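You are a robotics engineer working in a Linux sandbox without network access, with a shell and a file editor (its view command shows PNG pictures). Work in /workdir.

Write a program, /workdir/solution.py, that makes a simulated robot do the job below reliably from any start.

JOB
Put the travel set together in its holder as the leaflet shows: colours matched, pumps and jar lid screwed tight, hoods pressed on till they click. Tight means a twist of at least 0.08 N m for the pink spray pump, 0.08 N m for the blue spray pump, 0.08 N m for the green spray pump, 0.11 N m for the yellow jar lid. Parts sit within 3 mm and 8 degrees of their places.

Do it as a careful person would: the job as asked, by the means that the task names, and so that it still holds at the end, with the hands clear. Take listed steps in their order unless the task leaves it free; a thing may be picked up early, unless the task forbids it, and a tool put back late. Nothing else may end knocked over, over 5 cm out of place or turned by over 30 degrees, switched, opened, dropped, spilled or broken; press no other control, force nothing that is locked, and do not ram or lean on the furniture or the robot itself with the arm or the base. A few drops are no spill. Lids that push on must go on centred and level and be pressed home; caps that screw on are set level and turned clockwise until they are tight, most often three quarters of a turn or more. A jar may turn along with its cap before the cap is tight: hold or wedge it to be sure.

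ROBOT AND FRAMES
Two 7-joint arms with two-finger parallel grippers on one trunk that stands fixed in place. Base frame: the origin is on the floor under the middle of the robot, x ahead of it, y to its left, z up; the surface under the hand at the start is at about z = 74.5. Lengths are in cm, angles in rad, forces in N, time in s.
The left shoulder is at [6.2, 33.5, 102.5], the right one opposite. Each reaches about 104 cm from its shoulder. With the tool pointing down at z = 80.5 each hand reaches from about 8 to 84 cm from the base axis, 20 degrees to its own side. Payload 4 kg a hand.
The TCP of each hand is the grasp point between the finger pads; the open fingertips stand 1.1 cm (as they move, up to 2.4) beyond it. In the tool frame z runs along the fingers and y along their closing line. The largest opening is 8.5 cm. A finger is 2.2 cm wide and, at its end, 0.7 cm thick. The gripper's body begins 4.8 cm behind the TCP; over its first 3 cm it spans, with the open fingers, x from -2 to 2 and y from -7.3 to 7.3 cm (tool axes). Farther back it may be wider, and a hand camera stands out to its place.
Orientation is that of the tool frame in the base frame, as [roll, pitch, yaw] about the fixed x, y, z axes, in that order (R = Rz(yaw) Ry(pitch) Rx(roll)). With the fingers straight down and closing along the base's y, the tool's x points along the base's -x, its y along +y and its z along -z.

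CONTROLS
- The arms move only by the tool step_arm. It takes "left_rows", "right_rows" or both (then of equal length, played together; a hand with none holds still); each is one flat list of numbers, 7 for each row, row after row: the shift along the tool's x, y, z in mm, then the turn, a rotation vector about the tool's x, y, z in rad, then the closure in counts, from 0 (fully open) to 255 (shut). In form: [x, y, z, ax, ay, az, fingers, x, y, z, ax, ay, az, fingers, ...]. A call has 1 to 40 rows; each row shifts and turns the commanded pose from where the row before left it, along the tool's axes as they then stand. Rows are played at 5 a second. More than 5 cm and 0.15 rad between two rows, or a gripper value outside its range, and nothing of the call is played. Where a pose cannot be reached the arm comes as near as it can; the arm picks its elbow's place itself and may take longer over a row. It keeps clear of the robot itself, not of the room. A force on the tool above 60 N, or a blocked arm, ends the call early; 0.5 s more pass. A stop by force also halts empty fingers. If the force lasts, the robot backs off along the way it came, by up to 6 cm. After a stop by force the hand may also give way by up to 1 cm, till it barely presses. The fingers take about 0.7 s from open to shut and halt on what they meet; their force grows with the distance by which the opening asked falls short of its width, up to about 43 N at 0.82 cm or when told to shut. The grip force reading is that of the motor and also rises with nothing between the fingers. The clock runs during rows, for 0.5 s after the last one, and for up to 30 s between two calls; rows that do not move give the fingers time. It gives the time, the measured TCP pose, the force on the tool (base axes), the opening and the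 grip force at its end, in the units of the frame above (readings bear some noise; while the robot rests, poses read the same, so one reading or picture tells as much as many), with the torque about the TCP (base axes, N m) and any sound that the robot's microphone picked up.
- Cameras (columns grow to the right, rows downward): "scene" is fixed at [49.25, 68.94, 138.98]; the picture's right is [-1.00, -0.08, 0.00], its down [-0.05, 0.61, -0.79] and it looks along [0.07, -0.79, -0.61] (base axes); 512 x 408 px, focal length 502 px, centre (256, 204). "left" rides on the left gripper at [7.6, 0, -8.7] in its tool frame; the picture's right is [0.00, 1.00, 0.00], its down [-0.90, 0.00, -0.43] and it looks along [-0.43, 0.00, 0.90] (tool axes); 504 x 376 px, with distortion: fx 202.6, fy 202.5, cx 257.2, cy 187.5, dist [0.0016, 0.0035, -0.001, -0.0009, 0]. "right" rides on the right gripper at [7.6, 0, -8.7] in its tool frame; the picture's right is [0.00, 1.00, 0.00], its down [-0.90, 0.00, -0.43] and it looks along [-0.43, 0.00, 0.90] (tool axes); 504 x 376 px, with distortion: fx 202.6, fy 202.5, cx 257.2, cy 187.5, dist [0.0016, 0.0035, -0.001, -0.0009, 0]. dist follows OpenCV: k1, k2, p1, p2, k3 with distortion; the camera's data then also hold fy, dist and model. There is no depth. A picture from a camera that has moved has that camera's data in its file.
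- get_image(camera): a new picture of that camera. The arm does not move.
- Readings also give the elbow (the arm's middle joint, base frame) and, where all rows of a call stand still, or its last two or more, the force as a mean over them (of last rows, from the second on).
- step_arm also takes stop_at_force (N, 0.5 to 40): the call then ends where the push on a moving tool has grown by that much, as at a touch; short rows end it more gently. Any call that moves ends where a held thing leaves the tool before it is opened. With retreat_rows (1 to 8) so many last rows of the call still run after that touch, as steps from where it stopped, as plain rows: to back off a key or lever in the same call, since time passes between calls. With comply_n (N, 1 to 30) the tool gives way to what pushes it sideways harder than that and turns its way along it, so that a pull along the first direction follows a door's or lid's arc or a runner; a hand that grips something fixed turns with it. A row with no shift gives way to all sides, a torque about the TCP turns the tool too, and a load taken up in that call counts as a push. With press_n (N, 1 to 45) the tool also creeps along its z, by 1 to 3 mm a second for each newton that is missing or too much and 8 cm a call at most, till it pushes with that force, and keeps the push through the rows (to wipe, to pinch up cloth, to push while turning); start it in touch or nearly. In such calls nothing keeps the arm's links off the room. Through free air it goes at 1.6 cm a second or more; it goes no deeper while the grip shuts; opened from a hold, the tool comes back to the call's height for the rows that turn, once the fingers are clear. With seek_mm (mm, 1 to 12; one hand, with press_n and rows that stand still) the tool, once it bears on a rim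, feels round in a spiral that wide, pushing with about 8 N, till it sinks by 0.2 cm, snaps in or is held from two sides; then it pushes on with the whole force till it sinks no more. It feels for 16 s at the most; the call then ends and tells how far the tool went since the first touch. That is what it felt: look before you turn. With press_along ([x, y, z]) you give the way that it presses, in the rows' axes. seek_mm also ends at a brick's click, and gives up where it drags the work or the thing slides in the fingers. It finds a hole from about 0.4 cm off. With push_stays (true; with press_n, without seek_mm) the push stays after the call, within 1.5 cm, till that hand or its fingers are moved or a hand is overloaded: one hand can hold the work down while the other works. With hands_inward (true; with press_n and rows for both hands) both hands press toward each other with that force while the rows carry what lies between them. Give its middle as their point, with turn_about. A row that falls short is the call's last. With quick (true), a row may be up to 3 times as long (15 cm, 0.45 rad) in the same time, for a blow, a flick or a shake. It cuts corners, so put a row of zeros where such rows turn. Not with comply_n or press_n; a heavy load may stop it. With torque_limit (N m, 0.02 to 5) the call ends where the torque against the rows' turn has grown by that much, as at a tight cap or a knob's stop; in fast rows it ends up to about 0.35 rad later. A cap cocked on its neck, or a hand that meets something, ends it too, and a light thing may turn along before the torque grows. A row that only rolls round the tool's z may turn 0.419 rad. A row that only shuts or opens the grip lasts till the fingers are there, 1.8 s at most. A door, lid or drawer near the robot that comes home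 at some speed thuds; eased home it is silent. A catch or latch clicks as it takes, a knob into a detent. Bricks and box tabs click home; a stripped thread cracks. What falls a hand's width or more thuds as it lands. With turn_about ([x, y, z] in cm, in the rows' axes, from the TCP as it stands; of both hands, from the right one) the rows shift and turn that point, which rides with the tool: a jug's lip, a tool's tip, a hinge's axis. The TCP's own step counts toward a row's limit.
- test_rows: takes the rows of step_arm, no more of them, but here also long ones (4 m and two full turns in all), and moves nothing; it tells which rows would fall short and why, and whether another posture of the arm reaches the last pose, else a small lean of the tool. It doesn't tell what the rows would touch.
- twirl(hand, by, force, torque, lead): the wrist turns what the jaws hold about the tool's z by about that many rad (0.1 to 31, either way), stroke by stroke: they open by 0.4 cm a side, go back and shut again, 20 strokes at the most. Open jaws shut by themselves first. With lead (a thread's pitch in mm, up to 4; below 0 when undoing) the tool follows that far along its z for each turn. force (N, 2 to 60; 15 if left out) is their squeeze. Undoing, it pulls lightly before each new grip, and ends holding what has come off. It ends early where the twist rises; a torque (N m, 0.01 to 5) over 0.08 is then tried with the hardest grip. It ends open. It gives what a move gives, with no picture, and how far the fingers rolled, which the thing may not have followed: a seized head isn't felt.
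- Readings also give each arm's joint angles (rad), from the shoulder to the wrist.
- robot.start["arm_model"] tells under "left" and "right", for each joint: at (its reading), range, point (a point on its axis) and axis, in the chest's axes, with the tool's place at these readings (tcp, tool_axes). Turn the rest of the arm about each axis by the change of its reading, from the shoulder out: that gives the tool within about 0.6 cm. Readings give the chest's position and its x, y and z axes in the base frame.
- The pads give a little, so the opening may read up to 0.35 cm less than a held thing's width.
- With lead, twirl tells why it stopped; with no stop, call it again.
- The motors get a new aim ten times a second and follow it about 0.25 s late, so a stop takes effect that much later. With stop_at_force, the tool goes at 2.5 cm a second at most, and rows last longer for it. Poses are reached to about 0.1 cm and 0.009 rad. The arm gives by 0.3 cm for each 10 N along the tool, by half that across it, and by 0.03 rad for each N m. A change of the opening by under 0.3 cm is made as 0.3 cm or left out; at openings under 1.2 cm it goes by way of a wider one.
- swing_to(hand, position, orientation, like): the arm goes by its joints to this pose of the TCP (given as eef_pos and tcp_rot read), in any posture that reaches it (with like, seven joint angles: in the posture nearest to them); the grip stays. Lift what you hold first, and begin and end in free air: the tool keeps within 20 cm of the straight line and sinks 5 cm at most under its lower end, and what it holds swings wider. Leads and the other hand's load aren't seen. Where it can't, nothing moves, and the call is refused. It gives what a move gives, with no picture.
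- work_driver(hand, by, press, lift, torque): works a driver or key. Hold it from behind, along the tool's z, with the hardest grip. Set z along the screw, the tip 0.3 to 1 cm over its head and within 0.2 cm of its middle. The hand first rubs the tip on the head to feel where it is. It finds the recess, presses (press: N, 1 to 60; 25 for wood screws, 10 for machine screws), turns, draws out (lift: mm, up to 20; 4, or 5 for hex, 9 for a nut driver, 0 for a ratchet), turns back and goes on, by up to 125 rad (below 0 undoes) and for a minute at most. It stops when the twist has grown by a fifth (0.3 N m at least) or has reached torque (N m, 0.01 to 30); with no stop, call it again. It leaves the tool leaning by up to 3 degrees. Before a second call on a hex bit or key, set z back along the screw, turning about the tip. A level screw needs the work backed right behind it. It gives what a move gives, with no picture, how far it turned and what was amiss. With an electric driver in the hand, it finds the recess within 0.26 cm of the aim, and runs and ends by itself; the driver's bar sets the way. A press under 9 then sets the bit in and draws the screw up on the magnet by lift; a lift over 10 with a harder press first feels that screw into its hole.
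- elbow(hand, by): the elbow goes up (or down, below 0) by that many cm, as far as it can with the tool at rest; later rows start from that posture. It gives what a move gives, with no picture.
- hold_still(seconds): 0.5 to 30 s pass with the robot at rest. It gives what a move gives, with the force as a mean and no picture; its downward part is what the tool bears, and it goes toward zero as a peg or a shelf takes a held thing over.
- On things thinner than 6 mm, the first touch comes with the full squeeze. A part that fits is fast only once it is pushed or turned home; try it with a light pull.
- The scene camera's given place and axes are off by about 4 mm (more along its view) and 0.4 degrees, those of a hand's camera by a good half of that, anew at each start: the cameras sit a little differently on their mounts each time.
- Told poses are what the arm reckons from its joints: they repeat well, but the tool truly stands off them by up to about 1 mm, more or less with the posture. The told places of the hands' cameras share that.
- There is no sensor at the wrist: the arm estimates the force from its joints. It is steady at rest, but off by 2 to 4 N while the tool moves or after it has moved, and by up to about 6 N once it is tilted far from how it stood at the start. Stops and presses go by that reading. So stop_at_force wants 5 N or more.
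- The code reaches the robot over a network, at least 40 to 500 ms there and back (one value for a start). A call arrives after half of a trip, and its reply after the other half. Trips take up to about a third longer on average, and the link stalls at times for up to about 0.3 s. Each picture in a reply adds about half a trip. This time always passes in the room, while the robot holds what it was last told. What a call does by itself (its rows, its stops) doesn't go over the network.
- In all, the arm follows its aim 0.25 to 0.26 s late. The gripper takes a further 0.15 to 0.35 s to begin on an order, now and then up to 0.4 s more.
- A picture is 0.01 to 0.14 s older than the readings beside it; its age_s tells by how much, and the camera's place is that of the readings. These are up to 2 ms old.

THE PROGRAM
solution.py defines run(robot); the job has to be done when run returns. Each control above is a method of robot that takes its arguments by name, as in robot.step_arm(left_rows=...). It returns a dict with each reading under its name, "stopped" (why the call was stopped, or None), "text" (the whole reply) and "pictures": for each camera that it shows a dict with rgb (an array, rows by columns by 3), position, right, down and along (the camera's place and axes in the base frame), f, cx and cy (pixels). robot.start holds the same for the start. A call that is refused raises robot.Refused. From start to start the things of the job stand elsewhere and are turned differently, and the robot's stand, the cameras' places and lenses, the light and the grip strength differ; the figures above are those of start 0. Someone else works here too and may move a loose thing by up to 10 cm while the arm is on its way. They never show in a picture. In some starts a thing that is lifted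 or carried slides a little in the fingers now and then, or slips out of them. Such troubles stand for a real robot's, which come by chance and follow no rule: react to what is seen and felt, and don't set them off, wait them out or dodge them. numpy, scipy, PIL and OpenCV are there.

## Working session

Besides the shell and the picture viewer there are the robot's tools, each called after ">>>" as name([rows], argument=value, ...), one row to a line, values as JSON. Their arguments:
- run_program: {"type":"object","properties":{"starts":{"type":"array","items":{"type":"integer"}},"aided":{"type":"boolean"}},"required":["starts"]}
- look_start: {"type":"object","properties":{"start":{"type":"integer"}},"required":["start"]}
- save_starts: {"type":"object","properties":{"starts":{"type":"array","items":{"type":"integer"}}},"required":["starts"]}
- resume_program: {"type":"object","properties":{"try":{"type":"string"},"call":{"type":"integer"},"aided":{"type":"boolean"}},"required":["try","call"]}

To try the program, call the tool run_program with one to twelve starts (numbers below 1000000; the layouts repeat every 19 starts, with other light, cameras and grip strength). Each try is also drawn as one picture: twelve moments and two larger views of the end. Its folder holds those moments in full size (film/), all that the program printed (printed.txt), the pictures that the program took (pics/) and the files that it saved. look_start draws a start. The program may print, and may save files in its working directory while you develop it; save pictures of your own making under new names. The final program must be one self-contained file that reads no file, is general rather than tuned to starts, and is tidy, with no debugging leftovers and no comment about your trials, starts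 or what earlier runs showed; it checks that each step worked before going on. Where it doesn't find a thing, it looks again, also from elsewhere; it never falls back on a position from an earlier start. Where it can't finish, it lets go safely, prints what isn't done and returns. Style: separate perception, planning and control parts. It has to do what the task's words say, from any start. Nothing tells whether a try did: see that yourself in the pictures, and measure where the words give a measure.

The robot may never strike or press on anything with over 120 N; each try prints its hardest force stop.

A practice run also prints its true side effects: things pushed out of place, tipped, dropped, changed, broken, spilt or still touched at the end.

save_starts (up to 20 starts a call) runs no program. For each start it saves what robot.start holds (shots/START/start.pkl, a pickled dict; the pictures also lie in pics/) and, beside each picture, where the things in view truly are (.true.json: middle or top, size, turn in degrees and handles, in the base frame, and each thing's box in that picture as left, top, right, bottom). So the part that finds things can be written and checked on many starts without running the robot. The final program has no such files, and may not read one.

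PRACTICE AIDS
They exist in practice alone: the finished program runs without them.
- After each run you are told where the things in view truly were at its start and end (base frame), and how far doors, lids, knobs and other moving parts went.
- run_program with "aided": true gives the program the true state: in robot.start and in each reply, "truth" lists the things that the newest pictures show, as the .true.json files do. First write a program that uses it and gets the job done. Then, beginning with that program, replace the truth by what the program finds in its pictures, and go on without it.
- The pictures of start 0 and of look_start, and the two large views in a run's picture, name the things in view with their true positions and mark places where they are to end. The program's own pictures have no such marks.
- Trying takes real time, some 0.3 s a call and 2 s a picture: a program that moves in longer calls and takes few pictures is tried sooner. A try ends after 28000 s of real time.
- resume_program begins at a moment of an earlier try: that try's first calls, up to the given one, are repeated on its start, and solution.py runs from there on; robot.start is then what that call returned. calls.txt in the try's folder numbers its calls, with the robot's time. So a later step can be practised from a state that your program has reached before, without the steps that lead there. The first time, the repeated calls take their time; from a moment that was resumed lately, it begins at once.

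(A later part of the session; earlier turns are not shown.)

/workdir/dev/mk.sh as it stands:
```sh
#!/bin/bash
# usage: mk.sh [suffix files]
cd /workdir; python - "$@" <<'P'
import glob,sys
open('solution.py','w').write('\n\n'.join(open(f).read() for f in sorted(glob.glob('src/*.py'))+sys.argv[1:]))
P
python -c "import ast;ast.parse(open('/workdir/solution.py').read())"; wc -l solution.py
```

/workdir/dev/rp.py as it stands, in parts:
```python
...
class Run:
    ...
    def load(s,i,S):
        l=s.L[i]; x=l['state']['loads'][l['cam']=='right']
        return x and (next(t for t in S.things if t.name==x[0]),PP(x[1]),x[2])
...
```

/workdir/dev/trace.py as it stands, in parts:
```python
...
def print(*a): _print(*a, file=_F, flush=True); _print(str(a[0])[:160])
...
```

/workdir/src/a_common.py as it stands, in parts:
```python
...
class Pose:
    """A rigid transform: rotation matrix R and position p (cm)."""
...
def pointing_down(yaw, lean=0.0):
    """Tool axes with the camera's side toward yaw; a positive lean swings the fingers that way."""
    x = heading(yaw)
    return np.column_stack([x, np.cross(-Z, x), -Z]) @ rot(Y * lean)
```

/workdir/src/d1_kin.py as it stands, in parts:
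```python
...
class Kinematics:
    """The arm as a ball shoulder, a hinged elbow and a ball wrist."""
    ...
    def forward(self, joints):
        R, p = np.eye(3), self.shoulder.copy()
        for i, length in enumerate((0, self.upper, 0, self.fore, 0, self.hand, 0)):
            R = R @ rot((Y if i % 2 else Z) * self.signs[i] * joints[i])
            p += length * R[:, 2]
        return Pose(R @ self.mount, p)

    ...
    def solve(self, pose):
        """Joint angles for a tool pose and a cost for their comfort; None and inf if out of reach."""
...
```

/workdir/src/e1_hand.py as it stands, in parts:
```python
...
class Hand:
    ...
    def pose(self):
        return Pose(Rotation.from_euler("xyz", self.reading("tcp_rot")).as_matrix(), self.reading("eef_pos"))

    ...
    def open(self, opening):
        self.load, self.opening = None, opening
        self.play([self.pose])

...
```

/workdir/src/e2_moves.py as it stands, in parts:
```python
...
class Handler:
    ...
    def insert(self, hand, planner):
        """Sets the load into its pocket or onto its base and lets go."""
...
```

>>> run_program(starts=[11,12,13,14,15,16,18,19,20,22,8,17], aided=true)

```text
start 11: the program ran to its end; ended at 1420 s after 917 calls; force stops 0; side effects: none; picture: runs/023_start11/film.png
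truly, at the start (base frame, cm): travel set holder middle [46.3, -13.7, 75.8], turned -15.0 degrees; pink travel bottle middle [46.3, 13.9, 79.5], turned 15.0 degrees; blue travel bottle middle [45.4, 3.6, 78.7], turned -161.0 degrees; green travel bottle middle [35.7, 26.3, 79.5], turned 123.0 degrees; yellow travel jar middle [27.4, 0.7, 76.6], turned 63.0 degrees; pink spray pump middle [45.4, -35.5, 76.6], turned 98.0 degrees; pink pump hood middle [30.8, -45.4, 75.8], turned -107.0 degrees; blue spray pump middle [29.0, -34.5, 75.8], turned -81.0 degrees; blue pump hood middle [48.7, -45.8, 76.6], turned -48.0 degrees; green spray pump middle [41.0, -49.5, 75.8], turned 13.0 degrees; green pump hood middle [40.3, -42.2, 76.6], turned -136.0 degrees; yellow jar lid middle [29.5, 18.3, 75.1], turned -70.0 degrees; teal face towel middle [61.5, -69.0, 76.5], its own corners [[67.7, -78.8, 75.9], [54.8, -69.0, 74.8], [54.3, -70.2, 78.6], [71.9, -59.8, 74.8]], 32% lying open; pump rack middle [47.2, -42.9, 78.2], turned -61.0 degrees; travel set leaflet middle [75.2, -3.8, 87.8], turned -99.0 degrees; bottle board middle [43.4, 16.7, 74.9], turned -81.0 degrees
truly, at the end (base frame, cm): travel set holder middle [46.4, -13.6, 75.8], turned -15.0 degrees; pink travel bottle middle [38.0, -11.3, 79.2], turned 163.0 degrees; blue travel bottle middle [43.2, -12.8, 79.2], turned -16.0 degrees; green travel bottle middle [48.4, -14.2, 79.2], turned -17.0 degrees; yellow travel jar middle [54.4, -15.8, 77.1], turned 164.0 degrees; pink spray pump middle [38.0, -11.3, 80.9], turned 100.0 degrees; pink pump hood middle [38.0, -11.3, 85.1], turned 25.0 degrees; blue spray pump middle [43.2, -12.8, 80.9], turned -93.0 degrees; blue pump hood middle [43.2, -12.8, 85.1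], turned 48.0 degrees; green spray pump middle [48.4, -14.2, 80.9], turned -56.0 degrees; green pump hood middle [48.4, -14.2, 85.1], turned -173.0 degrees; yellow jar lid middle [54.4, -15.8, 79.1], turned 68.0 degrees; pump rack middle [47.2, -42.9, 78.2], turned -61.0 degrees; teal face towel middle [61.5, -69.0, 76.5], its own corners [[67.7, -78.8, 75.9], [54.8, -69.0, 74.8], [54.3, -70.2, 78.6], [71.9, -59.8, 74.8]], 32% lying open
The travel set is complete.

start 12: the program ran to its end; ended at 1688 s after 1054 calls; force stops 0; side effects: none; picture: runs/023_start12/film.png
truly, at the start (base frame, cm): travel set holder middle [33.2, -7.8, 75.8], turned -113.0 degrees; pink travel bottle middle [50.4, 18.1, 79.5], turned 175.0 degrees; blue travel bottle middle [28.2, 24.3, 78.7], turned 92.0 degrees; green travel bottle middle [39.1, 13.5, 79.5], turned 51.0 degrees; yellow travel jar middle [27.4, 16.5, 76.6], turned 27.0 degrees; pink spray pump middle [46.2, -19.6, 75.8], turned -90.0 degrees; pink pump hood middle [32.1, -35.0, 76.6], turned 135.0 degrees; blue spray pump middle [42.6, -45.1, 76.6], turned 75.0 degrees; blue pump hood middle [35.1, -29.7, 76.6], turned -139.0 degrees; green spray pump middle [49.8, -35.2, 76.6], turned 167.0 degrees; green pump hood middle [48.5, -41.9, 76.6], turned -171.0 degrees; yellow jar lid middle [50.5, 5.6, 75.7], turned 110.0 degrees; pump rack middle [41.6, -34.7, 78.2], turned -105.0 degrees; bottle board middle [42.6, 17.0, 74.9], turned -91.0 degrees; teal face towel middle [61.6, -63.9, 76.5], its own corners [[67.7, -73.8, 75.9], [54.8, -64.0, 74.8], [54.3, -65.2, 78.6], [71.9, -54.8, 74.8]], 32% lying open; travel set leaflet middle [76.6, -14.7, 87.8], turned -107.0 degrees
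truly, at the end (base frame, cm): travel set holder middle [33.1, -7.7, 75.8], turned -113.0 degrees; pink travel bottle middle [36.5, 0.3, 79.2], turned -23.0 degrees; blue travel bottle middle [34.4, -4.6, 79.2], turned -24.0 degrees; green travel bottle middle [32.4, -9.6, 79.2], turned 66.0 degrees; yellow travel jar middle [29.9, -15.4, 77.1], turned -25.0 degrees; pink spray pump middle [36.5, 0.3, 80.9], turned 112.0 degrees; blue spray pump middle [34.4, -4.6, 80.9], turned -101.0 degrees; green spray pump middle [32.4, -9.6, 80.9], turned -27.0 degrees; yellow jar lid middle [29.9, -15.4, 79.1], turned 75.0 degrees; pump rack middle [41.6, -34.6, 78.2], turned -105.0 degrees; teal face towel middle [61.6, -63.9, 76.5], its own corners [[67.7, -73.8, 75.9], [54.8, -64.0, 74.8], [54.3, -65.2, 78.6], [71.9, -54.8, 74.8]], 32% lying open
pink pump: the pink pump did not go in
The travel set is complete.

start 13: the program ran to its end; ended at 1182 s after 839 calls; force stops 0; side effects: tv pink hood is still touched; picture: runs/023_start13/film.png
truly, at the start (base frame, cm): travel set holder middle [44.3, -2.7, 75.8], turned 36.0 degrees; pink travel bottle middle [36.7, 33.4, 79.5], turned -28.0 degrees; blue travel bottle middle [28.2, 13.2, 78.7], turned -174.0 degrees; green travel bottle middle [39.2, 21.4, 79.5], turned 79.0 degrees; yellow travel jar middle [39.4, 11.0, 77.2], turned -52.0 degrees; pink spray pump middle [45.9, -21.1, 75.8], turned -96.0 degrees; pink pump hood middle [29.3, -29.9, 75.8], turned -127.0 degrees; blue spray pump middle [41.6, -37.2, 76.6], turned -107.0 degrees; blue pump hood middle [53.1, -45.7, 75.8], turned -21.0 degrees; green spray pump middle [36.8, -47.2, 75.8], turned -35.0 degrees; green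 pump hood middle [32.4, -22.5, 75.8], turned 69.0 degrees; yellow jar lid middle [47.1, 14.7, 75.9], turned 147.0 degrees; pump rack middle [45.1, -32.7, 78.2], turned -83.0 degrees; teal face towel middle [61.6, -58.9, 76.5], its own corners [[67.7, -68.8, 75.9], [54.8, -59.0, 74.8], [54.3, -60.2, 78.6], [71.9, -49.8, 74.8]], 32% lying open; bottle board middle [42.0, 22.9, 74.9], turned -93.0 degrees; travel set leaflet middle [75.9, -11.3, 87.8], turned -77.0 degrees
truly, at the end (base frame, cm): travel set holder middle [44.5, -2.4, 75.8], turned 36.0 degrees; pink travel bottle middle [37.5, -7.5, 79.2], turned -56.0 degrees; blue travel bottle middle [41.9, -4.3, 79.2], turned -147.0 degrees; green travel bottle middle [46.2, -1.2, 79.2], turned 33.0 degrees; yellow travel jar middle [51.3, 2.4, 77.1], turned -144.0 degrees; pink spray pump middle [37.5, -7.5, 80.9], turned -49.0 degrees; pink pump hood middle [29.4, -29.8, 106.0], turned -127.0 degrees; blue spray pump middle [41.9, -4.3, 80.9], turned -56.0 degrees; blue pump hood middle [53.1, -45.7, 75.8], turned -21.0 degrees; green spray pump middle [46.2, -1.2, 80.9], turned -37.0 degrees; green pump hood middle [32.4, -22.5, 75.8], turned 69.0 degrees; yellow jar lid middle [47.1, 14.7, 75.9], turned 147.0 degrees; pump rack middle [45.1, -32.7, 78.2], turned -83.0 degrees; bottle board middle [42.0, 22.9, 74.9], turned -93.0 degrees
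yellow jar: the yellow jar is no longer where it was
pink hood: swing_to was refused: it found no way there; nothing moved
blue hood: swing_to was refused: it found no way there; nothing moved
green hood: swing_to was refused: it found no way there; nothing moved
pink hood: swing_to was refused: it found no way there; nothing moved
blue hood: swing_to was refused: it found no way there; nothing moved
green hood: swing_to was refused: it found no way there; nothing moved
pink hood: swing_to was refused: it found no way there; nothing moved
blue hood: swing_to was refused: it found no way there; nothing moved
green hood: swing_to was refused: it found no way there; nothing moved
pink hood: swing_to was refused: it found no way there; nothing moved
blue hood: swing_to was refused: it found no way there; nothing moved
green hood: swing_to was refused: it found no way there; nothing moved
pink hood: swing_to was refused: it found no way there; nothing moved
blue hood: swing_to was refused: it found no way there; nothing moved
green hood: swing_to was refused: it found no way there; nothing moved
pink hood: swing_to was refused: it found no way there; nothing moved
blue hood: swing_to was refused: it found no way there; nothing moved
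green hood: swing_to was refused: it found no way there; nothing moved
pink hood: swing_to was refused: it found no way there; nothing moved
blue hood: swing_to was refused: it found no way there; nothing moved
green hood: swing_to was refused: it found no way there; nothing moved
pink hood: swing_to was refused: it found no way there; nothing moved
blue hood: swing_to was refused: it found no way there; nothing moved
green hood: swing_to was refused: it found no way there; nothing moved
yellow lid: swing_to was refused: it found no way there; nothing moved
yellow lid: swing_to was refused: it found no way there; nothing moved
yellow lid: swing_to was refused: it found no way there; nothing moved
yellow lid: swing_to was refused: it found no way there; nothing moved
yellow lid: swing_to was refused: it found no way there; nothing moved
yellow lid: swing_to was refused: it found no way there; nothing moved
yellow lid: swing_to was refused: it found no way there; nothing moved
yellow lid: swing_to was refused: it found no way there; nothing moved
swing_to was refused: it found no way there; nothing moved
Not done: pink hood, blue hood, green hood, yellow lid.

start 14: the program ran to its end; ended at 1408 s after 895 calls; force stops 0; side effects: none; picture: runs/023_start14/film.png
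truly, at the start (base frame, cm): travel set holder middle [58.8, -3.2, 75.8], turned 157.0 degrees; pink travel bottle middle [57.2, 22.2, 79.5], turned 91.0 degrees; blue travel bottle middle [51.3, 11.3, 76.1], turned 114.0 degrees; green travel bottle middle [39.2, 26.4, 78.7], turned 107.0 degrees; yellow travel jar middle [40.4, 35.9, 76.6], turned 167.0 degrees; pink spray pump middle [55.7, -44.7, 76.6], turned -38.0 degrees; pink pump hood middle [43.3, -26.8, 76.6], turned -175.0 degrees; blue spray pump middle [61.2, -35.4, 76.6], turned -74.0 degrees; blue pump hood middle [38.1, -22.0, 75.8], turned -100.0 degrees; green spray pump middle [55.2, -20.7, 75.8], turned 106.0 degrees; green pump hood middle [38.3, -35.9, 75.8], turned -125.0 degrees; yellow jar lid middle [56.5, 37.5, 75.9], turned -21.0 degrees; bottle board middle [54.6, 27.8, 74.9], turned -87.0 degrees; pump rack middle [52.1, -35.8, 78.2], turned -86.0 degrees
truly, at the end (base frame, cm): travel set holder middle [58.9, -3.2, 75.8], turned 157.0 degrees; pink travel bottle middle [67.0, -6.6, 79.2], turned -24.0 degrees; blue travel bottle middle [61.9, -4.5, 79.2], turned -22.0 degrees; green travel bottle middle [57.0, -2.4, 79.2], turned -113.0 degrees; yellow travel jar middle [51.2, 0.1, 77.1], turned 157.0 degrees; pink spray pump middle [67.0, -6.6, 80.9], turned 88.0 degrees; pink pump hood middle [67.0, -6.6, 85.1], turned -179.0 degrees; blue spray pump middle [61.9, -4.5, 80.9], turned 33.0 degrees; blue pump hood middle [61.9, -4.5, 85.1], turned -125.0 degrees; green spray pump middle [57.0, -2.4, 80.9], turned -70.0 degrees; green pump hood middle [57.0, -2.4, 85.1], turned 22.0 degrees; yellow jar lid middle [51.2, 0.1, 79.1], turned -21.0 degrees; pump rack middle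 [52.1, -35.8, 78.2], turned -86.0 degrees; teal face towel middle [71.6, -58.9, 76.5], its own corners [[77.7, -68.8, 75.9], [64.8, -59.0, 74.8], [64.3, -60.2, 78.6], [81.9, -49.8, 74.8]], 32% lying open; bottle board middle [54.6, 27.8, 74.9], turned -87.0 degrees
The travel set is complete.

start 15: the program ran to its end; ended at 1905 s after 1017 calls; force stops 0; side effects: none; picture: runs/023_start15/film.png
truly, at the start (base frame, cm): travel set holder middle [58.5, 6.9, 75.8], turned -168.0 degrees; pink travel bottle middle [53.7, 42.3, 78.7], turned 177.0 degrees; blue travel bottle middle [45.0, 24.0, 78.7], turned 156.0 degrees; green travel bottle middle [63.8, 19.6, 79.5], turned 72.0 degrees; yellow travel jar middle [45.5, 30.6, 77.1], turned -159.0 degrees; pink spray pump middle [68.1, -13.3, 75.8], turned 44.0 degrees; pink pump hood middle [56.4, -41.3, 75.8], turned 169.0 degrees; blue spray pump middle [46.8, -20.0, 75.8], turned -4.0 degrees; blue pump hood middle [58.7, -28.2, 76.6], turned -110.0 degrees; green spray pump middle [60.6, -33.7, 76.6], turned 3.0 degrees; green pump hood middle [47.3, -26.3, 75.7], turned 103.0 degrees; yellow jar lid middle [54.3, 18.4, 75.9], turned 88.0 degrees; pump rack middle [58.5, -25.1, 78.2], turned -86.0 degrees; bottle board middle [56.4, 27.7, 74.9], turned -95.0 degrees
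truly, at the end (base frame, cm): travel set holder middle [58.6, 6.8, 75.8], turned -168.0 degrees; pink travel bottle middle [67.2, 8.6, 79.2], turned 12.0 degrees; blue travel bottle middle [61.9, 7.5, 79.2], turned 100.0 degrees; green travel bottle middle [56.6, 6.4, 79.2], turned -79.0 degrees; yellow travel jar middle [50.5, 5.1, 77.1], turned 12.0 degrees; pink spray pump middle [67.2, 8.6, 80.9], turned 128.0 degrees; blue spray pump middle [61.9, 7.5, 80.9], turned 81.0 degrees; blue pump hood middle [61.9, 7.5, 85.1], turned -93.0 degrees; green spray pump middle [56.6, 6.4, 80.9], turned -140.0 degrees; green pump hood middle [56.6, 6.4, 85.1], turned -88.0 degrees; yellow jar lid middle [50.5, 5.1, 79.1], turned 136.0 degrees; bottle board middle [56.4, 27.7, 74.9], turned -95.0 degrees; teal face towel middle [76.5, -54.0, 76.5], its own corners [[82.7, -63.8, 75.9], [69.8, -54.0, 74.8], [69.3, -55.2, 78.6], [86.9, -44.8, 74.8]], 32% lying open; pump rack middle [58.6, -25.2, 78.2], turned -86.0 degrees
blue pump: the blue pump is no longer where it was
The travel set is complete.

start 16: the program ran to its end; ended at 1466 s after 881 calls; force stops 0; side effects: none; picture: runs/023_start16/film.png
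truly, at the start (base frame, cm): travel set holder middle [34.0, 0.4, 75.8], turned -93.0 degrees; pink travel bottle middle [39.1, 17.3, 78.7], turned -177.0 degrees; blue travel bottle middle [50.8, 41.4, 79.5], turned 96.0 degrees; green travel bottle middle [28.4, 16.8, 78.7], turned 75.0 degrees; yellow travel jar middle [29.5, 42.4, 76.6], turned -138.0 degrees; pink spray pump middle [33.1, -17.3, 76.6], turned 166.0 degrees; pink pump hood middle [33.9, -32.0, 76.6], turned -6.0 degrees; blue spray pump middle [32.3, -27.4, 76.6], turned -171.0 degrees; blue pump hood middle [41.9, -34.8, 76.6], turned -15.0 degrees; green spray pump middle [45.6, -40.9, 75.8], turned -99.0 degrees; green pump hood middle [40.2, -13.9, 75.7], turned -6.0 degrees; yellow jar lid middle [49.5, 35.5, 75.9], turned -30.0 degrees; pump rack middle [42.8, -27.9, 78.2], turned -97.0 degrees; bottle board middle [45.4, 31.7, 74.9], turned -90.0 degrees; teal face towel middle [61.6, -53.9, 76.5], its own corners [[67.7, -63.8, 75.9], [54.8, -54.0, 74.8], [54.3, -55.2, 78.6], [71.9, -44.8, 74.8]], 32% lying open; travel set leaflet middle [77.3, 0.1, 87.8], turned -81.0 degrees
truly, at the end (base frame, cm): travel set holder middle [34.1, 0.3, 75.8], turned -93.0 degrees; pink travel bottle middle [34.6, 9.0, 79.2], turned 87.0 degrees; blue travel bottle middle [34.3, 3.6, 79.2], turned -5.0 degrees; green travel bottle middle [34.0, -1.8, 79.2], turned -3.0 degrees; yellow travel jar middle [33.7, -8.0, 77.1], turned -95.0 degrees; pink spray pump middle [34.6, 9.0, 80.9], turned -9.0 degrees; pink pump hood middle [34.6, 9.0, 85.1], turned -96.0 degrees; blue spray pump middle [34.3, 3.6, 80.9], turned -9.0 degrees; blue pump hood middle [34.3, 3.6, 85.1], turned 37.0 degrees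; green spray pump middle [34.0, -1.8, 80.9], turned 9.0 degrees; green pump hood middle [34.0, -1.8, 85.1], turned 73.0 degrees; yellow jar lid middle [33.7, -8.0, 79.1], turned 47.0 degrees; teal face towel middle [61.6, -53.9, 76.5], its own corners [[67.7, -63.8, 75.9], [54.8, -54.0, 74.8], [54.3, -55.2, 78.6], [71.9, -44.8, 74.8]], 32% lying open; bottle board middle [45.4, 31.7, 74.9], turned -90.0 degrees; pump rack middle [42.8, -27.9, 78.2], turned -97.0 degrees
The travel set is complete.

start 18: the program ran to its end; ended at 1518 s after 944 calls; force stops 0; side effects: none; picture: runs/023_start18/film.png
truly, at the start (base frame, cm): travel set holder middle [58.3, -12.5, 75.8], turned 68.0 degrees; pink travel bottle middle [62.0, 7.9, 79.5], turned 171.0 degrees; blue travel bottle middle [59.7, 34.0, 76.1], turned -165.0 degrees; green travel bottle middle [43.8, 12.8, 78.7], turned 56.0 degrees; yellow travel jar middle [69.8, 27.4, 76.6], turned -26.0 degrees; pink spray pump middle [48.1, -37.1, 75.9], turned 134.0 degrees; pink pump hood middle [52.8, -32.9, 75.7], turned -180.0 degrees; blue spray pump middle [48.5, -48.3, 75.8], turned -1.0 degrees; blue pump hood middle [58.0, -31.0, 75.8], turned 60.0 degrees; green spray pump middle [57.9, -45.0, 76.6], turned 33.0 degrees; green pump hood middle [53.3, -50.9, 76.6], turned -18.0 degrees; yellow jar lid middle [46.7, 19.5, 75.7], turned -103.0 degrees; bottle board middle [56.5, 14.0, 74.9], turned -90.0 degrees; pump rack middle [60.4, -46.1, 78.2], turned -90.0 degrees
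truly, at the end (base frame, cm): travel set holder middle [58.6, -12.4, 75.8], turned 68.0 degrees; pink travel bottle middle [55.3, -20.4, 79.2], turned 66.0 degrees; blue travel bottle middle [57.4, -15.4, 79.2], turned -24.0 degrees; green travel bottle middle [59.5, -10.4, 79.2], turned 157.0 degrees; yellow travel jar middle [61.8, -4.7, 77.1], turned -24.0 degrees; pink spray pump middle [55.3, -20.4, 80.9], turned -110.0 degrees; pink pump hood middle [55.3, -20.4, 85.1], turned -63.0 degrees; blue spray pump middle [57.4, -15.4, 80.9], turned 157.0 degrees; blue pump hood middle [57.4, -15.4, 85.1], turned -176.0 degrees; green spray pump middle [59.5, -10.4, 80.9], turned 141.0 degrees; green pump hood middle [59.5, -10.4, 85.1], turned 173.0 degrees; yellow jar lid middle [61.8, -4.7, 79.1], turned 111.0 degrees; pump rack middle [60.4, -46.1, 78.2], turned -90.0 degrees; teal face towel middle [76.6, -68.9, 76.5], its own corners [[82.7, -78.8, 75.9], [69.8, -69.0, 74.8], [69.3, -70.2, 78.6], [86.9, -59.8, 74.8]], 32% lying open
pink hood: the pink hood is no longer where it was
The travel set is complete.

start 19: the program ran to its end; ended at 1650 s after 950 calls; force stops 0; side effects: none; picture: runs/023_start19/film.png
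truly, at the start (base frame, cm): travel set holder middle [54.0, -9.0, 75.8], turned -96.0 degrees; pink travel bottle middle [44.2, 9.8, 78.7], turned 131.0 degrees; blue travel bottle middle [59.9, 9.9, 79.5], turned 178.0 degrees; green travel bottle middle [53.6, 10.0, 79.5], turned -66.0 degrees; yellow travel jar middle [59.2, 26.9, 77.4], turned 166.0 degrees; pink spray pump middle [41.7, -36.8, 75.8], turned -19.0 degrees; pink pump hood middle [54.1, -29.2, 76.6], turned -121.0 degrees; blue spray pump middle [53.2, -38.8, 76.6], turned -66.0 degrees; blue pump hood middle [50.1, -46.3, 76.6], turned -33.0 degrees; green spray pump middle [42.8, -42.7, 75.8], turned 104.0 degrees; green pump hood middle [46.6, -27.1, 75.7], turned -169.0 degrees; yellow jar lid middle [48.4, 19.9, 75.6], turned 31.0 degrees; pump rack middle [55.6, -38.5, 78.2], turned -83.0 degrees; bottle board middle [59.1, 17.8, 74.9], turned -98.0 degrees
truly, at the end (base frame, cm): travel set holder middle [54.1, -9.1, 75.8], turned -96.0 degrees; pink travel bottle middle [55.0, -0.4, 79.2], turned -96.0 degrees; blue travel bottle middle [54.4, -5.8, 79.2], turned -96.0 degrees; green travel bottle middle [53.9, -11.2, 79.2], turned -96.0 degrees; yellow travel jar middle [53.2, -17.4, 77.1], turned 83.0 degrees; pink spray pump middle [55.0, -0.4, 80.9], turned 46.0 degrees; pink pump hood middle [55.0, -0.4, 85.1], turned -18.0 degrees; blue spray pump middle [54.4, -5.8, 80.9], turned -169.0 degrees; blue pump hood middle [54.4, -5.8, 85.1], turned -129.0 degrees; green spray pump middle [53.9, -11.2, 80.9], turned -155.0 degrees; green pump hood middle [53.9, -11.2, 85.1], turned 105.0 degrees; yellow jar lid middle [53.2, -17.4, 79.1], turned -54.0 degrees; pump rack middle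 [55.6, -38.5, 78.2], turned -83.0 degrees; teal face towel middle [76.6, -63.9, 76.5], its own corners [[82.7, -73.8, 75.9], [69.8, -64.0, 74.8], [69.3, -65.2, 78.6], [86.9, -54.8, 74.8]], 32% lying open
blue hood: the blue hood is no longer where it was
The travel set is complete.

start 20: the program ran to its end; ended at 1527 s after 960 calls; force stops 0; side effects: none; picture: runs/023_start20/film.png
truly, at the start (base frame, cm): travel set holder middle [60.1, 1.2, 75.8], turned 42.0 degrees; pink travel bottle middle [67.3, 41.3, 78.7], turned -31.0 degrees; blue travel bottle middle [64.7, 20.4, 79.5], turned -5.0 degrees; green travel bottle middle [59.0, 38.9, 79.5], turned -72.0 degrees; yellow travel jar middle [42.9, 22.7, 76.6], turned -69.0 degrees; pink spray pump middle [40.7, -25.2, 75.8], turned -1.0 degrees; pink pump hood middle [59.3, -40.8, 76.6], turned -169.0 degrees; blue spray pump middle [44.6, -40.6, 75.8], turned -133.0 degrees; blue pump hood middle [64.4, -16.4, 75.8], turned 172.0 degrees; green spray pump middle [49.5, -17.8, 75.8], turned 123.0 degrees; green pump hood middle [53.2, -40.9, 76.6], turned -178.0 degrees; yellow jar lid middle [43.0, 38.8, 75.1], turned 80.0 degrees; pump rack middle [53.9, -30.9, 78.2], turned -86.0 degrees; bottle board middle [56.5, 29.0, 74.9], turned -90.0 degrees
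truly, at the end (base frame, cm): travel set holder middle [60.3, 1.2, 75.8], turned 41.0 degrees; pink travel bottle middle [53.8, -4.6, 79.2], turned 40.0 degrees; blue travel bottle middle [57.8, -1.0, 79.2], turned 130.0 degrees; green travel bottle middle [61.9, 2.5, 79.2], turned 130.0 degrees; yellow travel jar middle [66.5, 6.6, 77.1], turned -51.0 degrees; pink spray pump middle [53.8, -4.6, 80.9], turned -153.0 degrees; pink pump hood middle [53.8, -4.6, 85.1], turned -157.0 degrees; blue spray pump middle [57.8, -1.0, 80.9], turned 91.0 degrees; blue pump hood middle [57.8, -1.0, 85.1], turned 154.0 degrees; green spray pump middle [61.9, 2.5, 80.9], turned 103.0 degrees; green pump hood middle [61.9, 2.5, 85.1], turned -45.0 degrees; yellow jar lid middle [66.5, 6.6, 79.1], turned 50.0 degrees; pump rack middle [53.9, -30.9, 78.2], turned -86.0 degrees; bottle board middle [56.5, 29.0, 74.9], turned -90.0 degrees; teal face towel middle [76.6, -53.9, 76.5], its own corners [[82.7, -63.8, 75.9], [69.8, -54.0, 74.8], [69.3, -55.2, 78.6], [86.9, -44.8, 74.8]], 32% lying open
yellow lid: the yellow lid is no longer where it was
The travel set is complete.

start 22: the program ran to its end; ended at 1782 s after 1047 calls; force stops 0; side effects: none; picture: runs/023_start22/film.png
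truly, at the start (base frame, cm): travel set holder middle [54.8, 2.8, 75.8], turned 17.0 degrees; pink travel bottle middle [37.1, 33.3, 78.7], turned 33.0 degrees; blue travel bottle middle [62.7, 40.6, 78.7], turned 115.0 degrees; green travel bottle middle [48.8, 19.6, 79.5], turned 93.0 degrees; yellow travel jar middle [53.3, 43.0, 77.1], turned -10.0 degrees; pink spray pump middle [45.7, -28.6, 76.6], turned -4.0 degrees; pink pump hood middle [39.5, -35.2, 76.1], turned -111.0 degrees; blue spray pump middle [44.5, -20.5, 76.6], turned -113.0 degrees; blue pump hood middle [38.1, -20.2, 75.7], turned 84.0 degrees; green spray pump middle [37.3, -40.7, 75.8], turned -164.0 degrees; green pump hood middle [57.2, -37.2, 76.6], turned -49.0 degrees; yellow jar lid middle [59.3, 20.4, 75.8], turned 144.0 degrees; pump rack middle [50.0, -26.9, 78.2], turned -89.0 degrees; bottle board middle [50.8, 29.9, 74.9], turned -88.0 degrees; travel set leaflet middle [87.4, -6.3, 87.8], turned -97.0 degrees
truly, at the end (base frame, cm): travel set holder middle [55.1, 2.9, 75.8], turned 16.0 degrees; pink travel bottle middle [46.8, 0.5, 79.2], turned -164.0 degrees; blue travel bottle middle [52.0, 1.9, 79.2], turned 16.0 degrees; green travel bottle middle [57.2, 3.5, 79.2], turned 15.0 degrees; yellow travel jar middle [63.1, 5.2, 77.1], turned -76.0 degrees; pink spray pump middle [46.8, 0.5, 80.9], turned -85.0 degrees; pink pump hood middle [46.8, 0.5, 85.1], turned -98.0 degrees; blue spray pump middle [52.0, 1.9, 80.9], turned -59.0 degrees; blue pump hood middle [52.0, 1.9, 85.1], turned -71.0 degrees; green spray pump middle [57.2, 3.5, 80.9], turned -111.0 degrees; green pump hood middle [57.2, 3.5, 85.1], turned 40.0 degrees; yellow jar lid middle [63.1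, 5.2, 79.1], turned -119.0 degrees; bottle board middle [50.8, 29.9, 74.9], turned -88.0 degrees; teal face towel middle [71.6, -53.9, 76.5], its own corners [[77.7, -63.8, 75.9], [64.8, -54.0, 74.8], [64.3, -55.2, 78.6], [81.9, -44.8, 74.8]], 32% lying open; pump rack middle [50.0, -26.9, 78.2], turned -89.0 degrees
blue bottle: the blue bottle slipped out of the fingers
green hood: the right hand met something on its way
The travel set is complete.

start 8: the program ran to its end; ended at 1759 s after 1080 calls; force stops 0; side effects: none; picture: runs/023_start8/film.png
truly, at the start (base frame, cm): travel set holder middle [56.7, -1.9, 75.8], turned -171.0 degrees; pink travel bottle middle [37.7, 29.3, 76.1], turned -117.0 degrees; blue travel bottle middle [40.9, 10.2, 76.1], turned 26.0 degrees; green travel bottle middle [63.4, 37.3, 78.7], turned 109.0 degrees; yellow travel jar middle [57.5, 14.4, 77.4], turned -119.0 degrees; pink spray pump middle [57.9, -14.3, 75.8], turned -112.0 degrees; pink pump hood middle [37.3, -23.0, 75.8], turned -105.0 degrees; blue spray pump middle [50.1, -48.5, 75.8], turned -77.0 degrees; blue pump hood middle [37.0, -35.5, 75.8], turned -147.0 degrees; green spray pump middle [45.7, -21.4, 75.8], turned -10.0 degrees; green pump hood middle [38.5, -42.9, 75.8], turned -48.0 degrees; yellow jar lid middle [59.0, 23.0, 75.9], turned -18.0 degrees; bottle board middle [54.9, 22.3, 74.9], turned -95.0 degrees; pump rack middle [51.5, -34.0, 78.2], turned -90.0 degrees
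truly, at the end (base frame, cm): travel set holder middle [56.8, -1.9, 75.8], turned -171.0 degrees; pink travel bottle middle [65.5, -0.5, 79.2], turned 8.0 degrees; blue travel bottle middle [60.1, -1.4, 79.2], turned 7.0 degrees; green travel bottle middle [54.8, -2.1, 79.2], turned 97.0 degrees; yellow travel jar middle [48.6, -3.1, 77.1], turned -169.0 degrees; pink spray pump middle [65.5, -0.5, 80.9], turned -45.0 degrees; pink pump hood middle [65.5, -0.5, 85.1], turned 100.0 degrees; blue spray pump middle [60.1, -1.4, 80.9], turned 83.0 degrees; blue pump hood middle [60.1, -1.4, 85.1], turned -50.0 degrees; green spray pump middle [54.8, -2.1, 80.9], turned 120.0 degrees; green pump hood middle [54.8, -2.1, 85.1], turned 8.0 degrees; yellow jar lid middle [48.6, -3.1, 79.1], turned 5.0 degrees; pump rack middle [51.5, -34.0, 78.2], turned -90.0 degrees; teal face towel middle [71.5, -59.0, 76.5], its own corners [[77.7, -68.8, 75.9], [64.8, -59.0, 74.8], [64.3, -60.2, 78.6], [81.9, -49.8, 74.8]], 32% lying open; bottle board middle [54.9, 22.3, 74.9], turned -95.0 degrees
yellow jar: the left hand did not get where it was sent
yellow jar: the yellow jar slipped out of the fingers
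blue hood: the blue hood slipped out of the fingers
blue hood: the blue hood cannot be put there as it is held
The travel set is complete.

start 17: the program ran to its end; ended at 1668 s after 969 calls; force stops 0; side effects: none; picture: runs/023_start17/film.png
truly, at the start (base frame, cm): travel set holder middle [37.5, 12.5, 75.8], turned 169.0 degrees; pink travel bottle middle [32.8, 47.2, 79.5], turned -143.0 degrees; blue travel bottle middle [43.9, 28.2, 79.5], turned -85.0 degrees; green travel bottle middle [41.0, 38.5, 79.5], turned 154.0 degrees; yellow travel jar middle [27.0, 24.9, 77.1], turned -14.0 degrees; pink spray pump middle [42.6, -26.4, 76.6], turned 1.0 degrees; pink pump hood middle [43.2, -34.3, 76.6], turned -16.0 degrees; blue spray pump middle [32.9, -21.3, 77.3], turned -148.0 degrees; blue pump hood middle [28.4, -21.2, 75.8], turned 143.0 degrees; green spray pump middle [31.4, -11.0, 75.8], turned -140.0 degrees; green pump hood middle [48.5, -11.7, 75.8], turned -83.0 degrees; yellow jar lid middle [46.2, 43.8, 75.9], turned 100.0 degrees; pump rack middle [41.5, -24.0, 78.2], turned -90.0 degrees; bottle board middle [38.2, 35.1, 74.9], turned -105.0 degrees; travel set leaflet middle [76.0, -1.1, 87.8], turned -105.0 degrees
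truly, at the end (base frame, cm): travel set holder middle [37.6, 12.5, 75.8], turned 169.0 degrees; pink travel bottle middle [46.2, 10.9, 79.2], turned 169.0 degrees; blue travel bottle middle [40.8, 11.9, 79.2], turned 168.0 degrees; green travel bottle middle [35.5, 12.9, 79.2], turned -101.0 degrees; yellow travel jar middle [29.4, 14.0, 77.1], turned 80.0 degrees; pink spray pump middle [46.2, 10.9, 80.9], turned -8.0 degrees; pink pump hood middle [46.2, 10.9, 85.1], turned -149.0 degrees; blue spray pump middle [40.8, 11.9, 80.9], turned -151.0 degrees; blue pump hood middle [40.8, 11.9, 85.1], turned -167.0 degrees; green spray pump middle [35.5, 12.9, 80.9], turned -99.0 degrees; green pump hood middle [35.5, 12.9, 85.1], turned 122.0 degrees; yellow jar lid middle [29.4, 14.0, 79.1], turned -114.0 degrees; teal face towel middle [61.6, -48.9, 76.5], its own corners [[67.7, -58.8, 75.9], [54.8, -49.0, 74.8], [54.3, -50.2, 78.6], [71.9, -39.8, 74.8]], 32% lying open; bottle board middle [38.2, 35.1, 74.9], turned -105.0 degrees; pump rack middle [41.5, -24.0, 78.2], turned -90.0 degrees
pink pump: swing_to was refused: it found no way there; nothing moved
The travel set is complete.
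```

```bash
cd /workdir
F='s/np.float64//g; s/array//g'; grep -v twist runs/023_start13/trace.txt | sed "$F" | cut -c1-260 | awk '/== pink hood/{f=1} f' | head -24; echo; grep -v twist runs/023_start17/trace.txt | sed "$F" | cut -c1-260 | grep -B8 -A8 "setback"
```

```text
1096.5 #686 == pink hood 0.0
1106.5 #695   located [ 29.43 -29.74  75.8 ] [ 0. -0.  1.] err [1 2 0] tilt 0/0
1106.5 #695   plan ('right', (4.1), 'w2.3+1.9', 'tilt 15 yaw 5', '')
1110.5 #698     drift pink hood (([ 0.03,  0.04, -0.1 ]), ([0., 0., 0.])) err [1 2 0] tilt 0/0
1115.5 #700     drift pink hood (([-0.26, -0.09, -0.05]), ([ 0.,  0., -0.])) err [1 1 0] tilt 0/0
1124.5 #707     in hand None pred err [1 0 0] tilt 0/0 fit 
1124.5 #708     test_rows {'right hand would fall short': 'row 4 (row 4: joint 1 at its end (1 is at the shoulder); short by 3.6 cm and 0.07 rad; another posture of the '}
1124.5 #709     test_rows {'right hand would fall short': 'row 16, 17, 18, 19, 20, 21, 22, 23 (row 16: joint 6, 7 at its end (1 is at the shoulder); short by 0.7 cm and '}
1127.0 #710     SWING [ 37.83  -7.03 107.5 ] tilt 15 yaw 54 [ 2.06 -0.63  1.24  1.79  0.4   1.75 -0.81]
1127.0 #711   !! setback swing_to was refused: it found no way there; nothing moved ['deliver', 'insert', 'bring_over', 'go', 'travel', 'swing', 'call']
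pink hood: swing_to was refused: it found no way there; nothing moved
1127.0 #712     test_rows {'right hand would fall short': 'row 5, 6, 7 (row 5: joint 1 at its end (1 is at the shoulder); short by 7.7 cm and 0.244 rad; another posture '}
1127.0 #713     test_rows {'right hand would fall short': 'row 9, 10, 11, 12, 13, 14, 15, 16, 17, 18, 19, 20, 21, 22, 23, 24, 25, 26 (row 9: joint 1, 7 at its end (1 is '}
1128.8 #714     SWING [ 40.    14.56 107.5 ] tilt 15 yaw -89 [ 2.06 -0.63  1.24  1.79  0.4   1.75 -0.81]
1128.8 #715   !! setback swing_to was refused: it found no way there; nothing moved ['empty_hands', 'set_down', 'bring_over', 'go', 'travel', 'swing', 'call']
blue hood: swing_to was refused: it found no way there; nothing moved
1128.8 #716     test_rows {'right hand would fall short': 'row 5, 6, 7 (row 5: joint 1 at its end (1 is at the shoulder); short by 7.6 cm and 0.244 rad; another posture '}
1128.8 #717     test_rows {'right hand would fall short': 'row 9, 10, 11, 12, 13, 14, 15, 16, 17, 18, 19, 20, 21, 22, 23, 24, 25, 26 (row 9: joint 1, 7 at its end (1 is '}
1130.5 #718     SWING [ 40.    14.56 107.5 ] tilt 15 yaw -89 [ 2.06 -0.63  1.24  1.79  0.4   1.75 -0.81]
1130.5 #719   !! setback swing_to was refused: it found no way there; nothing moved ['empty_hands', 'set_down', 'bring_over', 'go', 'travel', 'swing', 'call']
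green hood: swing_to was refused: it found no way there; nothing moved
1130.5 #720     test_rows {'right hand would fall short': 'row 5, 6, 7 (row 5: joint 1 at its end (1 is at the shoulder); short by 7.7 cm and 0.244 rad; another posture '}
1130.5 #721     test_rows {'right hand would fall short': 'row 9, 10, 11, 12, 13, 14, 15, 16, 17, 18, 19, 20, 21, 22, 23, 24, 25, 26 (row 9: joint 1, 7 at its end (1 is '}
1132.2 #722     SWING [ 40.    14.56 107.5 ] tilt 15 yaw -89 [ 2.06 -0.63  1.24  1.79  0.4   1.75 -0.81]

 448.4 #273   NUDGE ('right', ([ 41.76, -28.55,  80.2 ]), 'tilt 0 yaw -4', ([-2.38,  0.31,  0.  ]))
 455.6 #276     drift pink pump (([-0.17,  0.09,  0.01]), ([0. , 0. , 0.6])) err [-1 -1  0] tilt 90/90
 468.1 #282     touch True left [0.06 0.01 1.01] F [0.6, 0.4, -0.5]
 484.8 #293   located [ 40.72 -28.71  76.56] [ 0.01 -1.   -0.  ] err [-1 -1  0] tilt 90/90
 484.8 #293   plan ('left', (16.2), 'w0.7+1.2', 'tilt 20 yaw 91', 'RELAY')
 490.9 #296     test_rows {'left hand would fall short': 'row 9 (row 9: the arm would meet the other arm; short by 3.7 cm and 0.07 rad; another posture of the arm reach'}
 490.9 #297     test_rows {'left hand would fall short': 'row 5, 6, 7, 8, 9, 10, 11, 12, 13, 14, 15, 16, 17 (row 5: joint 6, 7 at its end (1 is at the shoulder); short '}
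 493.1 #298     SWING [ 37.79 -23.44 107.5 ] tilt 20 yaw 91 [ 0.31  0.58  1.53  1.49 -0.57  1.61 -1.96]
 493.1 #299   !! setback swing_to was refused: it found no way there; nothing moved ['advance', 'bring', 'pick', 'go', 'travel', 'swing', 'call']
pink pump: swing_to was refused: it found no way there; nothing moved
 502.1 #308   set err [ 0 -1  0] tilt 0/0 blue pump LOOSE UNFAST err [ 0 -1  1] tilt 119/117
 502.1 #308 == blue pump 0.0
 518.5 #319   located [ 31.01 -20.6   76.3 ] [-0.81  0.38 -0.44] err [ 0 -1  0] tilt 116/117
 518.5 #319   plan ('right', (9.4), 'w0.4+1.9', 'tilt 36 yaw -23', 'RELAY')
 528.7 #322     drift blue pump (([ 0.12, -0.13, -0.03]), ([ 0. , -0. , -0.5])) err [ 0 -1  0] tilt 116/117
 532.9 #324     drift blue pump (([ 0.06,  0.21, -0.01]), ([-0. , -0. , -0.4])) err [ 0 -1  0] tilt 116/117
 543.0 #331     in hand None pred err [0 0 0] tilt 116/117 fit 
```

```bash
cd /workdir; cat > tmp/a.py <<'E'
import sys; sys.path.insert(0,'/workdir/dev')
from rp import *
st=pickle.load(open('shots/0/start.pkl','rb'))
chest=Pose(np.array(st['chest axes']).T,st['chest position'])
K={h:Kinematics(st['arm_model'][h],chest) for h in('left','right')}
print(K['left'].signs,K['right'].signs)
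def show(h,q,P):
    k=K[h]; e=k.solve(P)[0]; print('to',e)
    for j in np.linspace(q,e,7):
        f=k.forward(j); print('  ',f.p,f.axis)
show('right',[2.06,-0.63,1.24,1.79,0.4,1.75,-0.81],Pose(pointing_down(np.radians(54),0.26),[37.83,-7.03,107.5]))
show('right',[2.06,-0.63,1.24,1.79,0.4,1.75,-0.81],K['right'].forward([2.06,-0.63,1.24,1.79,0.4,1.75,-0.81]))
show('right',[2.978,-0.6,1.785,2.311,0.812,1.388,0.009],Pose(pointing_down(0),[37.83,-7.03,107.5]))
import collections
c=collections.Counter()
for f in glob.glob('runs/02[03]*/log.pkl'):
    L=pickle.load(open(f,'rb'))
    for l in L[0]:
        q=l['read'][l['cam']+'_joint angles']; c[(q[1]<0,int(np.floor(q[0]/0.5)))]+=1
print(sorted(c.items()))
E
python3 tmp/a.py; grep -c SWING runs/023*/trace.txt | tr '\n' ' '
```

```text
[-1.  1.  1.  1.  1.  1.  1.] [ 1.  1. -1.  1. -1.  1. -1.]
to [-0.34  0.13 -1.11  1.73  0.08  1.1   0.16]
   [ 30.13 -31.37 106.88] [-0.25 -0.01 -0.97]
   [ 29.86 -28.79 112.56] [ 0.02  0.06 -1.  ]
   [ 29.72 -24.45 115.79] [ 0.21  0.04 -0.98]
   [ 30.77 -19.12 115.58] [ 0.3  -0.01 -0.95]
   [ 32.96 -14.15 112.59] [ 0.29 -0.02 -0.96]
   [ 35.44 -10.17 108.96] [ 0.22  0.05 -0.97]
   [ 37.83  -7.03 107.5 ] [ 0.15  0.21 -0.97]
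to [-1.19  0.12 -1.39  1.79  0.07  1.58 -0.14]
   [ 30.13 -31.37 106.88] [-0.25 -0.01 -0.97]
   [ 27.84 -32.92 112.73] [-0.02  0.   -1.  ]
   [ 26.03 -31.98 115.3 ] [ 0.1  -0.12 -0.99]
   [ 26.25 -30.29 114.43] [ 0.07 -0.25 -0.97]
   [ 27.8  -29.67 111.34] [-0.06 -0.29 -0.95]
   [ 29.24 -30.25 108.14] [-0.2  -0.2  -0.96]
   [ 30.13 -31.37 106.88] [-0.25 -0.01 -0.97]
to [ 0.31  0.27 -0.52  1.49  0.13  1.42 -0.83]
   [ 28.41 -28.74  90.05] [ 0.09 -0.49 -0.87]
   [ 30.66 -25.76  97.02] [ 0.14 -0.3  -0.94]
   [ 31.71 -23.36 104.31] [ 0.24 -0.21 -0.95]
   [ 31.86 -19.86 109.1 ] [ 0.3  -0.2  -0.93]
   [ 32.6  -15.2  110.19] [ 0.28 -0.2  -0.94]
   [ 34.61 -10.58 108.65] [ 0.16 -0.15 -0.97]
   [ 37.83  -7.03 107.5 ] [-0. -0. -1.]
[((False, -4), 7), ((False, -3), 61), ((False, -2), 285), ((False, -1), 645), ((False, 0), 1221), ((False, 1), 999), ((False, 2), 431), ((False, 3), 82), ((False, 4), 1), ((True, 1), 1), ((True, 2), 4), ((True, 3), 3), ((True, 4), 10), ((True, 5), 4), ((True, 6), 1)]
runs/023_start11/trace.txt:0 runs/023_start12/trace.txt:0 runs/023_start13/trace.txt:33 runs/023_start14/trace.txt:0 runs/023_start15/trace.txt:0 runs/023_start16/trace.txt:1 runs/023_start17/trace.txt:1 runs/023_start18/trace.txt:0 runs/023_start19/trace.txt:0 runs/023_start20/trace.txt:0 runs/023_start22/trace.txt:0 runs/023_start8/trace.txt:0 
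```

```bash
cd /workdir; sed -n 705,713p runs/023_start13/calls.txt; cat > tmp/x2.py <<'E'

np.set_printoptions(suppress=True, linewidth=220, precision=2)
def run(robot):
    rd = dict(robot.start); q0 = np.array(rd['right_joint angles']); print(q0, rd['right_eef_pos'], rd['right_elbow'])
    k = Kinematics(MODEL, Pose(np.eye(3), (-0.02, 0, 102.49)))
    P0 = Pose(Rotation.from_euler('xyz', rd['right_tcp_rot']).as_matrix(), rd['right_eef_pos'])
    P = Pose(pointing_down(np.radians(54), 0.26), [37.83, -7.03, 107.5]); q1 = k.solve(P)[0]
    def sw(tag, pose, like=None):
        try:
            r = robot.swing_to(hand='right', position=pose.p.tolist(), orientation=Rotation.from_matrix(pose.R).as_euler('xyz').tolist(), **({} if like is None else dict(like=like.tolist())))
            print(tag, 'ok', r['clock'], np.array(r['right_joint angles']), 'like', like, r['right_eef_pos'], r['stopped']); return True
        except robot.Refused as e: print(tag, 'REF', e); return False
    sw('direct', P, q1)
    for n, q in enumerate(np.linspace(q0, q1, 5)[1:]): sw('stage%d' % n, k.forward(q), q)
    for n, q in enumerate(np.linspace(q1, q0, 5)[1:]): sw('back%d' % n, k.forward(q), q)
    sw('nolike', P)
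E
python3 - <<'E'
import pickle
st=pickle.load(open('/workdir/shots/0/start.pkl','rb'))
import json,numpy as np
open('/workdir/tmp/x2m.py','w').write('MODEL = '+json.dumps({k:np.asarray(v).tolist() for k,v in st['arm_model']['right'].items()})+'\n')
E
dev/mk.sh tmp/x2m.py tmp/x2.py
```

```text
705 1122.6 s step_arm
706 1124.5 s step_arm
707 1124.6 s get_image
708 1125.1 s test_rows
709 1125.4 s test_rows
710 1127.0 s step_arm
711 1127.5 s test_rows
712 1127.7 s test_rows
713 1128.8 s step_arm
2260 solution.py
```

>>> resume_program(try="023_start13", call=710, aided=true)

```text
start 13: the program crashed; ended at 1127 s after 0 calls; force stops 0; side effects: tv pink hood is still touched; picture: runs/024_start13/film.png
truly, at the start (base frame, cm): travel set holder middle [44.3, -2.7, 75.8], turned 36.0 degrees; pink travel bottle middle [36.7, 33.4, 79.5], turned -28.0 degrees; blue travel bottle middle [28.2, 13.2, 78.7], turned -174.0 degrees; green travel bottle middle [39.2, 21.4, 79.5], turned 79.0 degrees; yellow travel jar middle [39.4, 11.0, 77.2], turned -52.0 degrees; pink spray pump middle [45.9, -21.1, 75.8], turned -96.0 degrees; pink pump hood middle [29.3, -29.9, 75.8], turned -127.0 degrees; blue spray pump middle [41.6, -37.2, 76.6], turned -107.0 degrees; blue pump hood middle [53.1, -45.7, 75.8], turned -21.0 degrees; green spray pump middle [36.8, -47.2, 75.8], turned -35.0 degrees; green pump hood middle [32.4, -22.5, 75.8], turned 69.0 degrees; yellow jar lid middle [47.1, 14.7, 75.9], turned 147.0 degrees; pump rack middle [45.1, -32.7, 78.2], turned -83.0 degrees; teal face towel middle [61.6, -58.9, 76.5], its own corners [[67.7, -68.8, 75.9], [54.8, -59.0, 74.8], [54.3, -60.2, 78.6], [71.9, -49.8, 74.8]], 32% lying open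; bottle board middle [42.0, 22.9, 74.9], turned -93.0 degrees; travel set leaflet middle [75.9, -11.3, 87.8], turned -77.0 degrees
truly, at the end (base frame, cm): travel set holder middle [44.5, -2.4, 75.8], turned 36.0 degrees; pink travel bottle middle [37.5, -7.5, 79.2], turned -56.0 degrees; blue travel bottle middle [41.9, -4.3, 79.2], turned -147.0 degrees; green travel bottle middle [46.2, -1.2, 79.2], turned 33.0 degrees; yellow travel jar middle [51.3, 2.4, 77.1], turned -144.0 degrees; pink spray pump middle [37.5, -7.5, 80.9], turned -49.0 degrees; pink pump hood middle [29.4, -29.8, 106.0], turned -127.0 degrees; blue spray pump middle [41.9, -4.3, 80.9], turned -56.0 degrees; blue pump hood middle [53.1, -45.7, 75.8], turned -21.0 degrees; green spray pump middle [46.2, -1.2, 80.9], turned -37.0 degrees; green pump hood middle [32.4, -22.5, 75.8], turned 69.0 degrees; yellow jar lid middle [47.1, 14.7, 75.9], turned 147.0 degrees; pump rack middle [45.1, -32.7, 78.2], turned -83.0 degrees; bottle board middle [42.0, 22.9, 74.9], turned -93.0 degrees
Traceback (most recent call last):
  File "solution.py", line 2242, in <module>
    MODEL = {"at": [0.58957, 0.27192, 1.1006, 1.61635, -0.24522, 1.40342, -2.60403], "range": [[-3.05433, 3.05433], [-2.19911, 2.19911], [-3.05433, 3.05433], [0.03491, 2.53073], [-3.05433, 3.05433], [-2.04204, 2.04204], [-3.05433, 3.05433]], "point": [[6.0, -33.0, -12.84], [6.3, -33.45, 0.0], [11.35, -30.84, 20.27], [16.34, -27.15, 40.38], [34.29, -37.13, 36.78], [43.28, -42.46, 35.03], [43.31, -42.45, 18.28]], "axis": [[0.0, 0.0, 1.0], [-0.556, 0.8312, 0.0], [-0.2232, -0.1493, -0.9633], [0.4619, 0.854, -0.2394], [-0.8473, 0.5047, 0.1654], [0.5117, 0.8592, 0.0], [-0.0011, 0.0006, 1.0]], "slides": [false, false, false, false, false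, false, false], "tcp": [43.32, -42.46, 4.08], "tool_axes": [[-1.0, -0.0003, -0.0011], [-0.0003, 1.0, -0.0006], [0.0011, -0.0006, -1.0]]}
                                                                                                                                                                                                                                                                                                                                                                                                                                                                                                                                                                                                                             ^^^^^
NameError: name 'false' is not defined. Did you mean: 'False'?
```

```bash
cd /workdir; sed -i 's/false/False/g' tmp/x2m.py; dev/mk.sh tmp/x2m.py tmp/x2.py
```

```text
2260 solution.py
```

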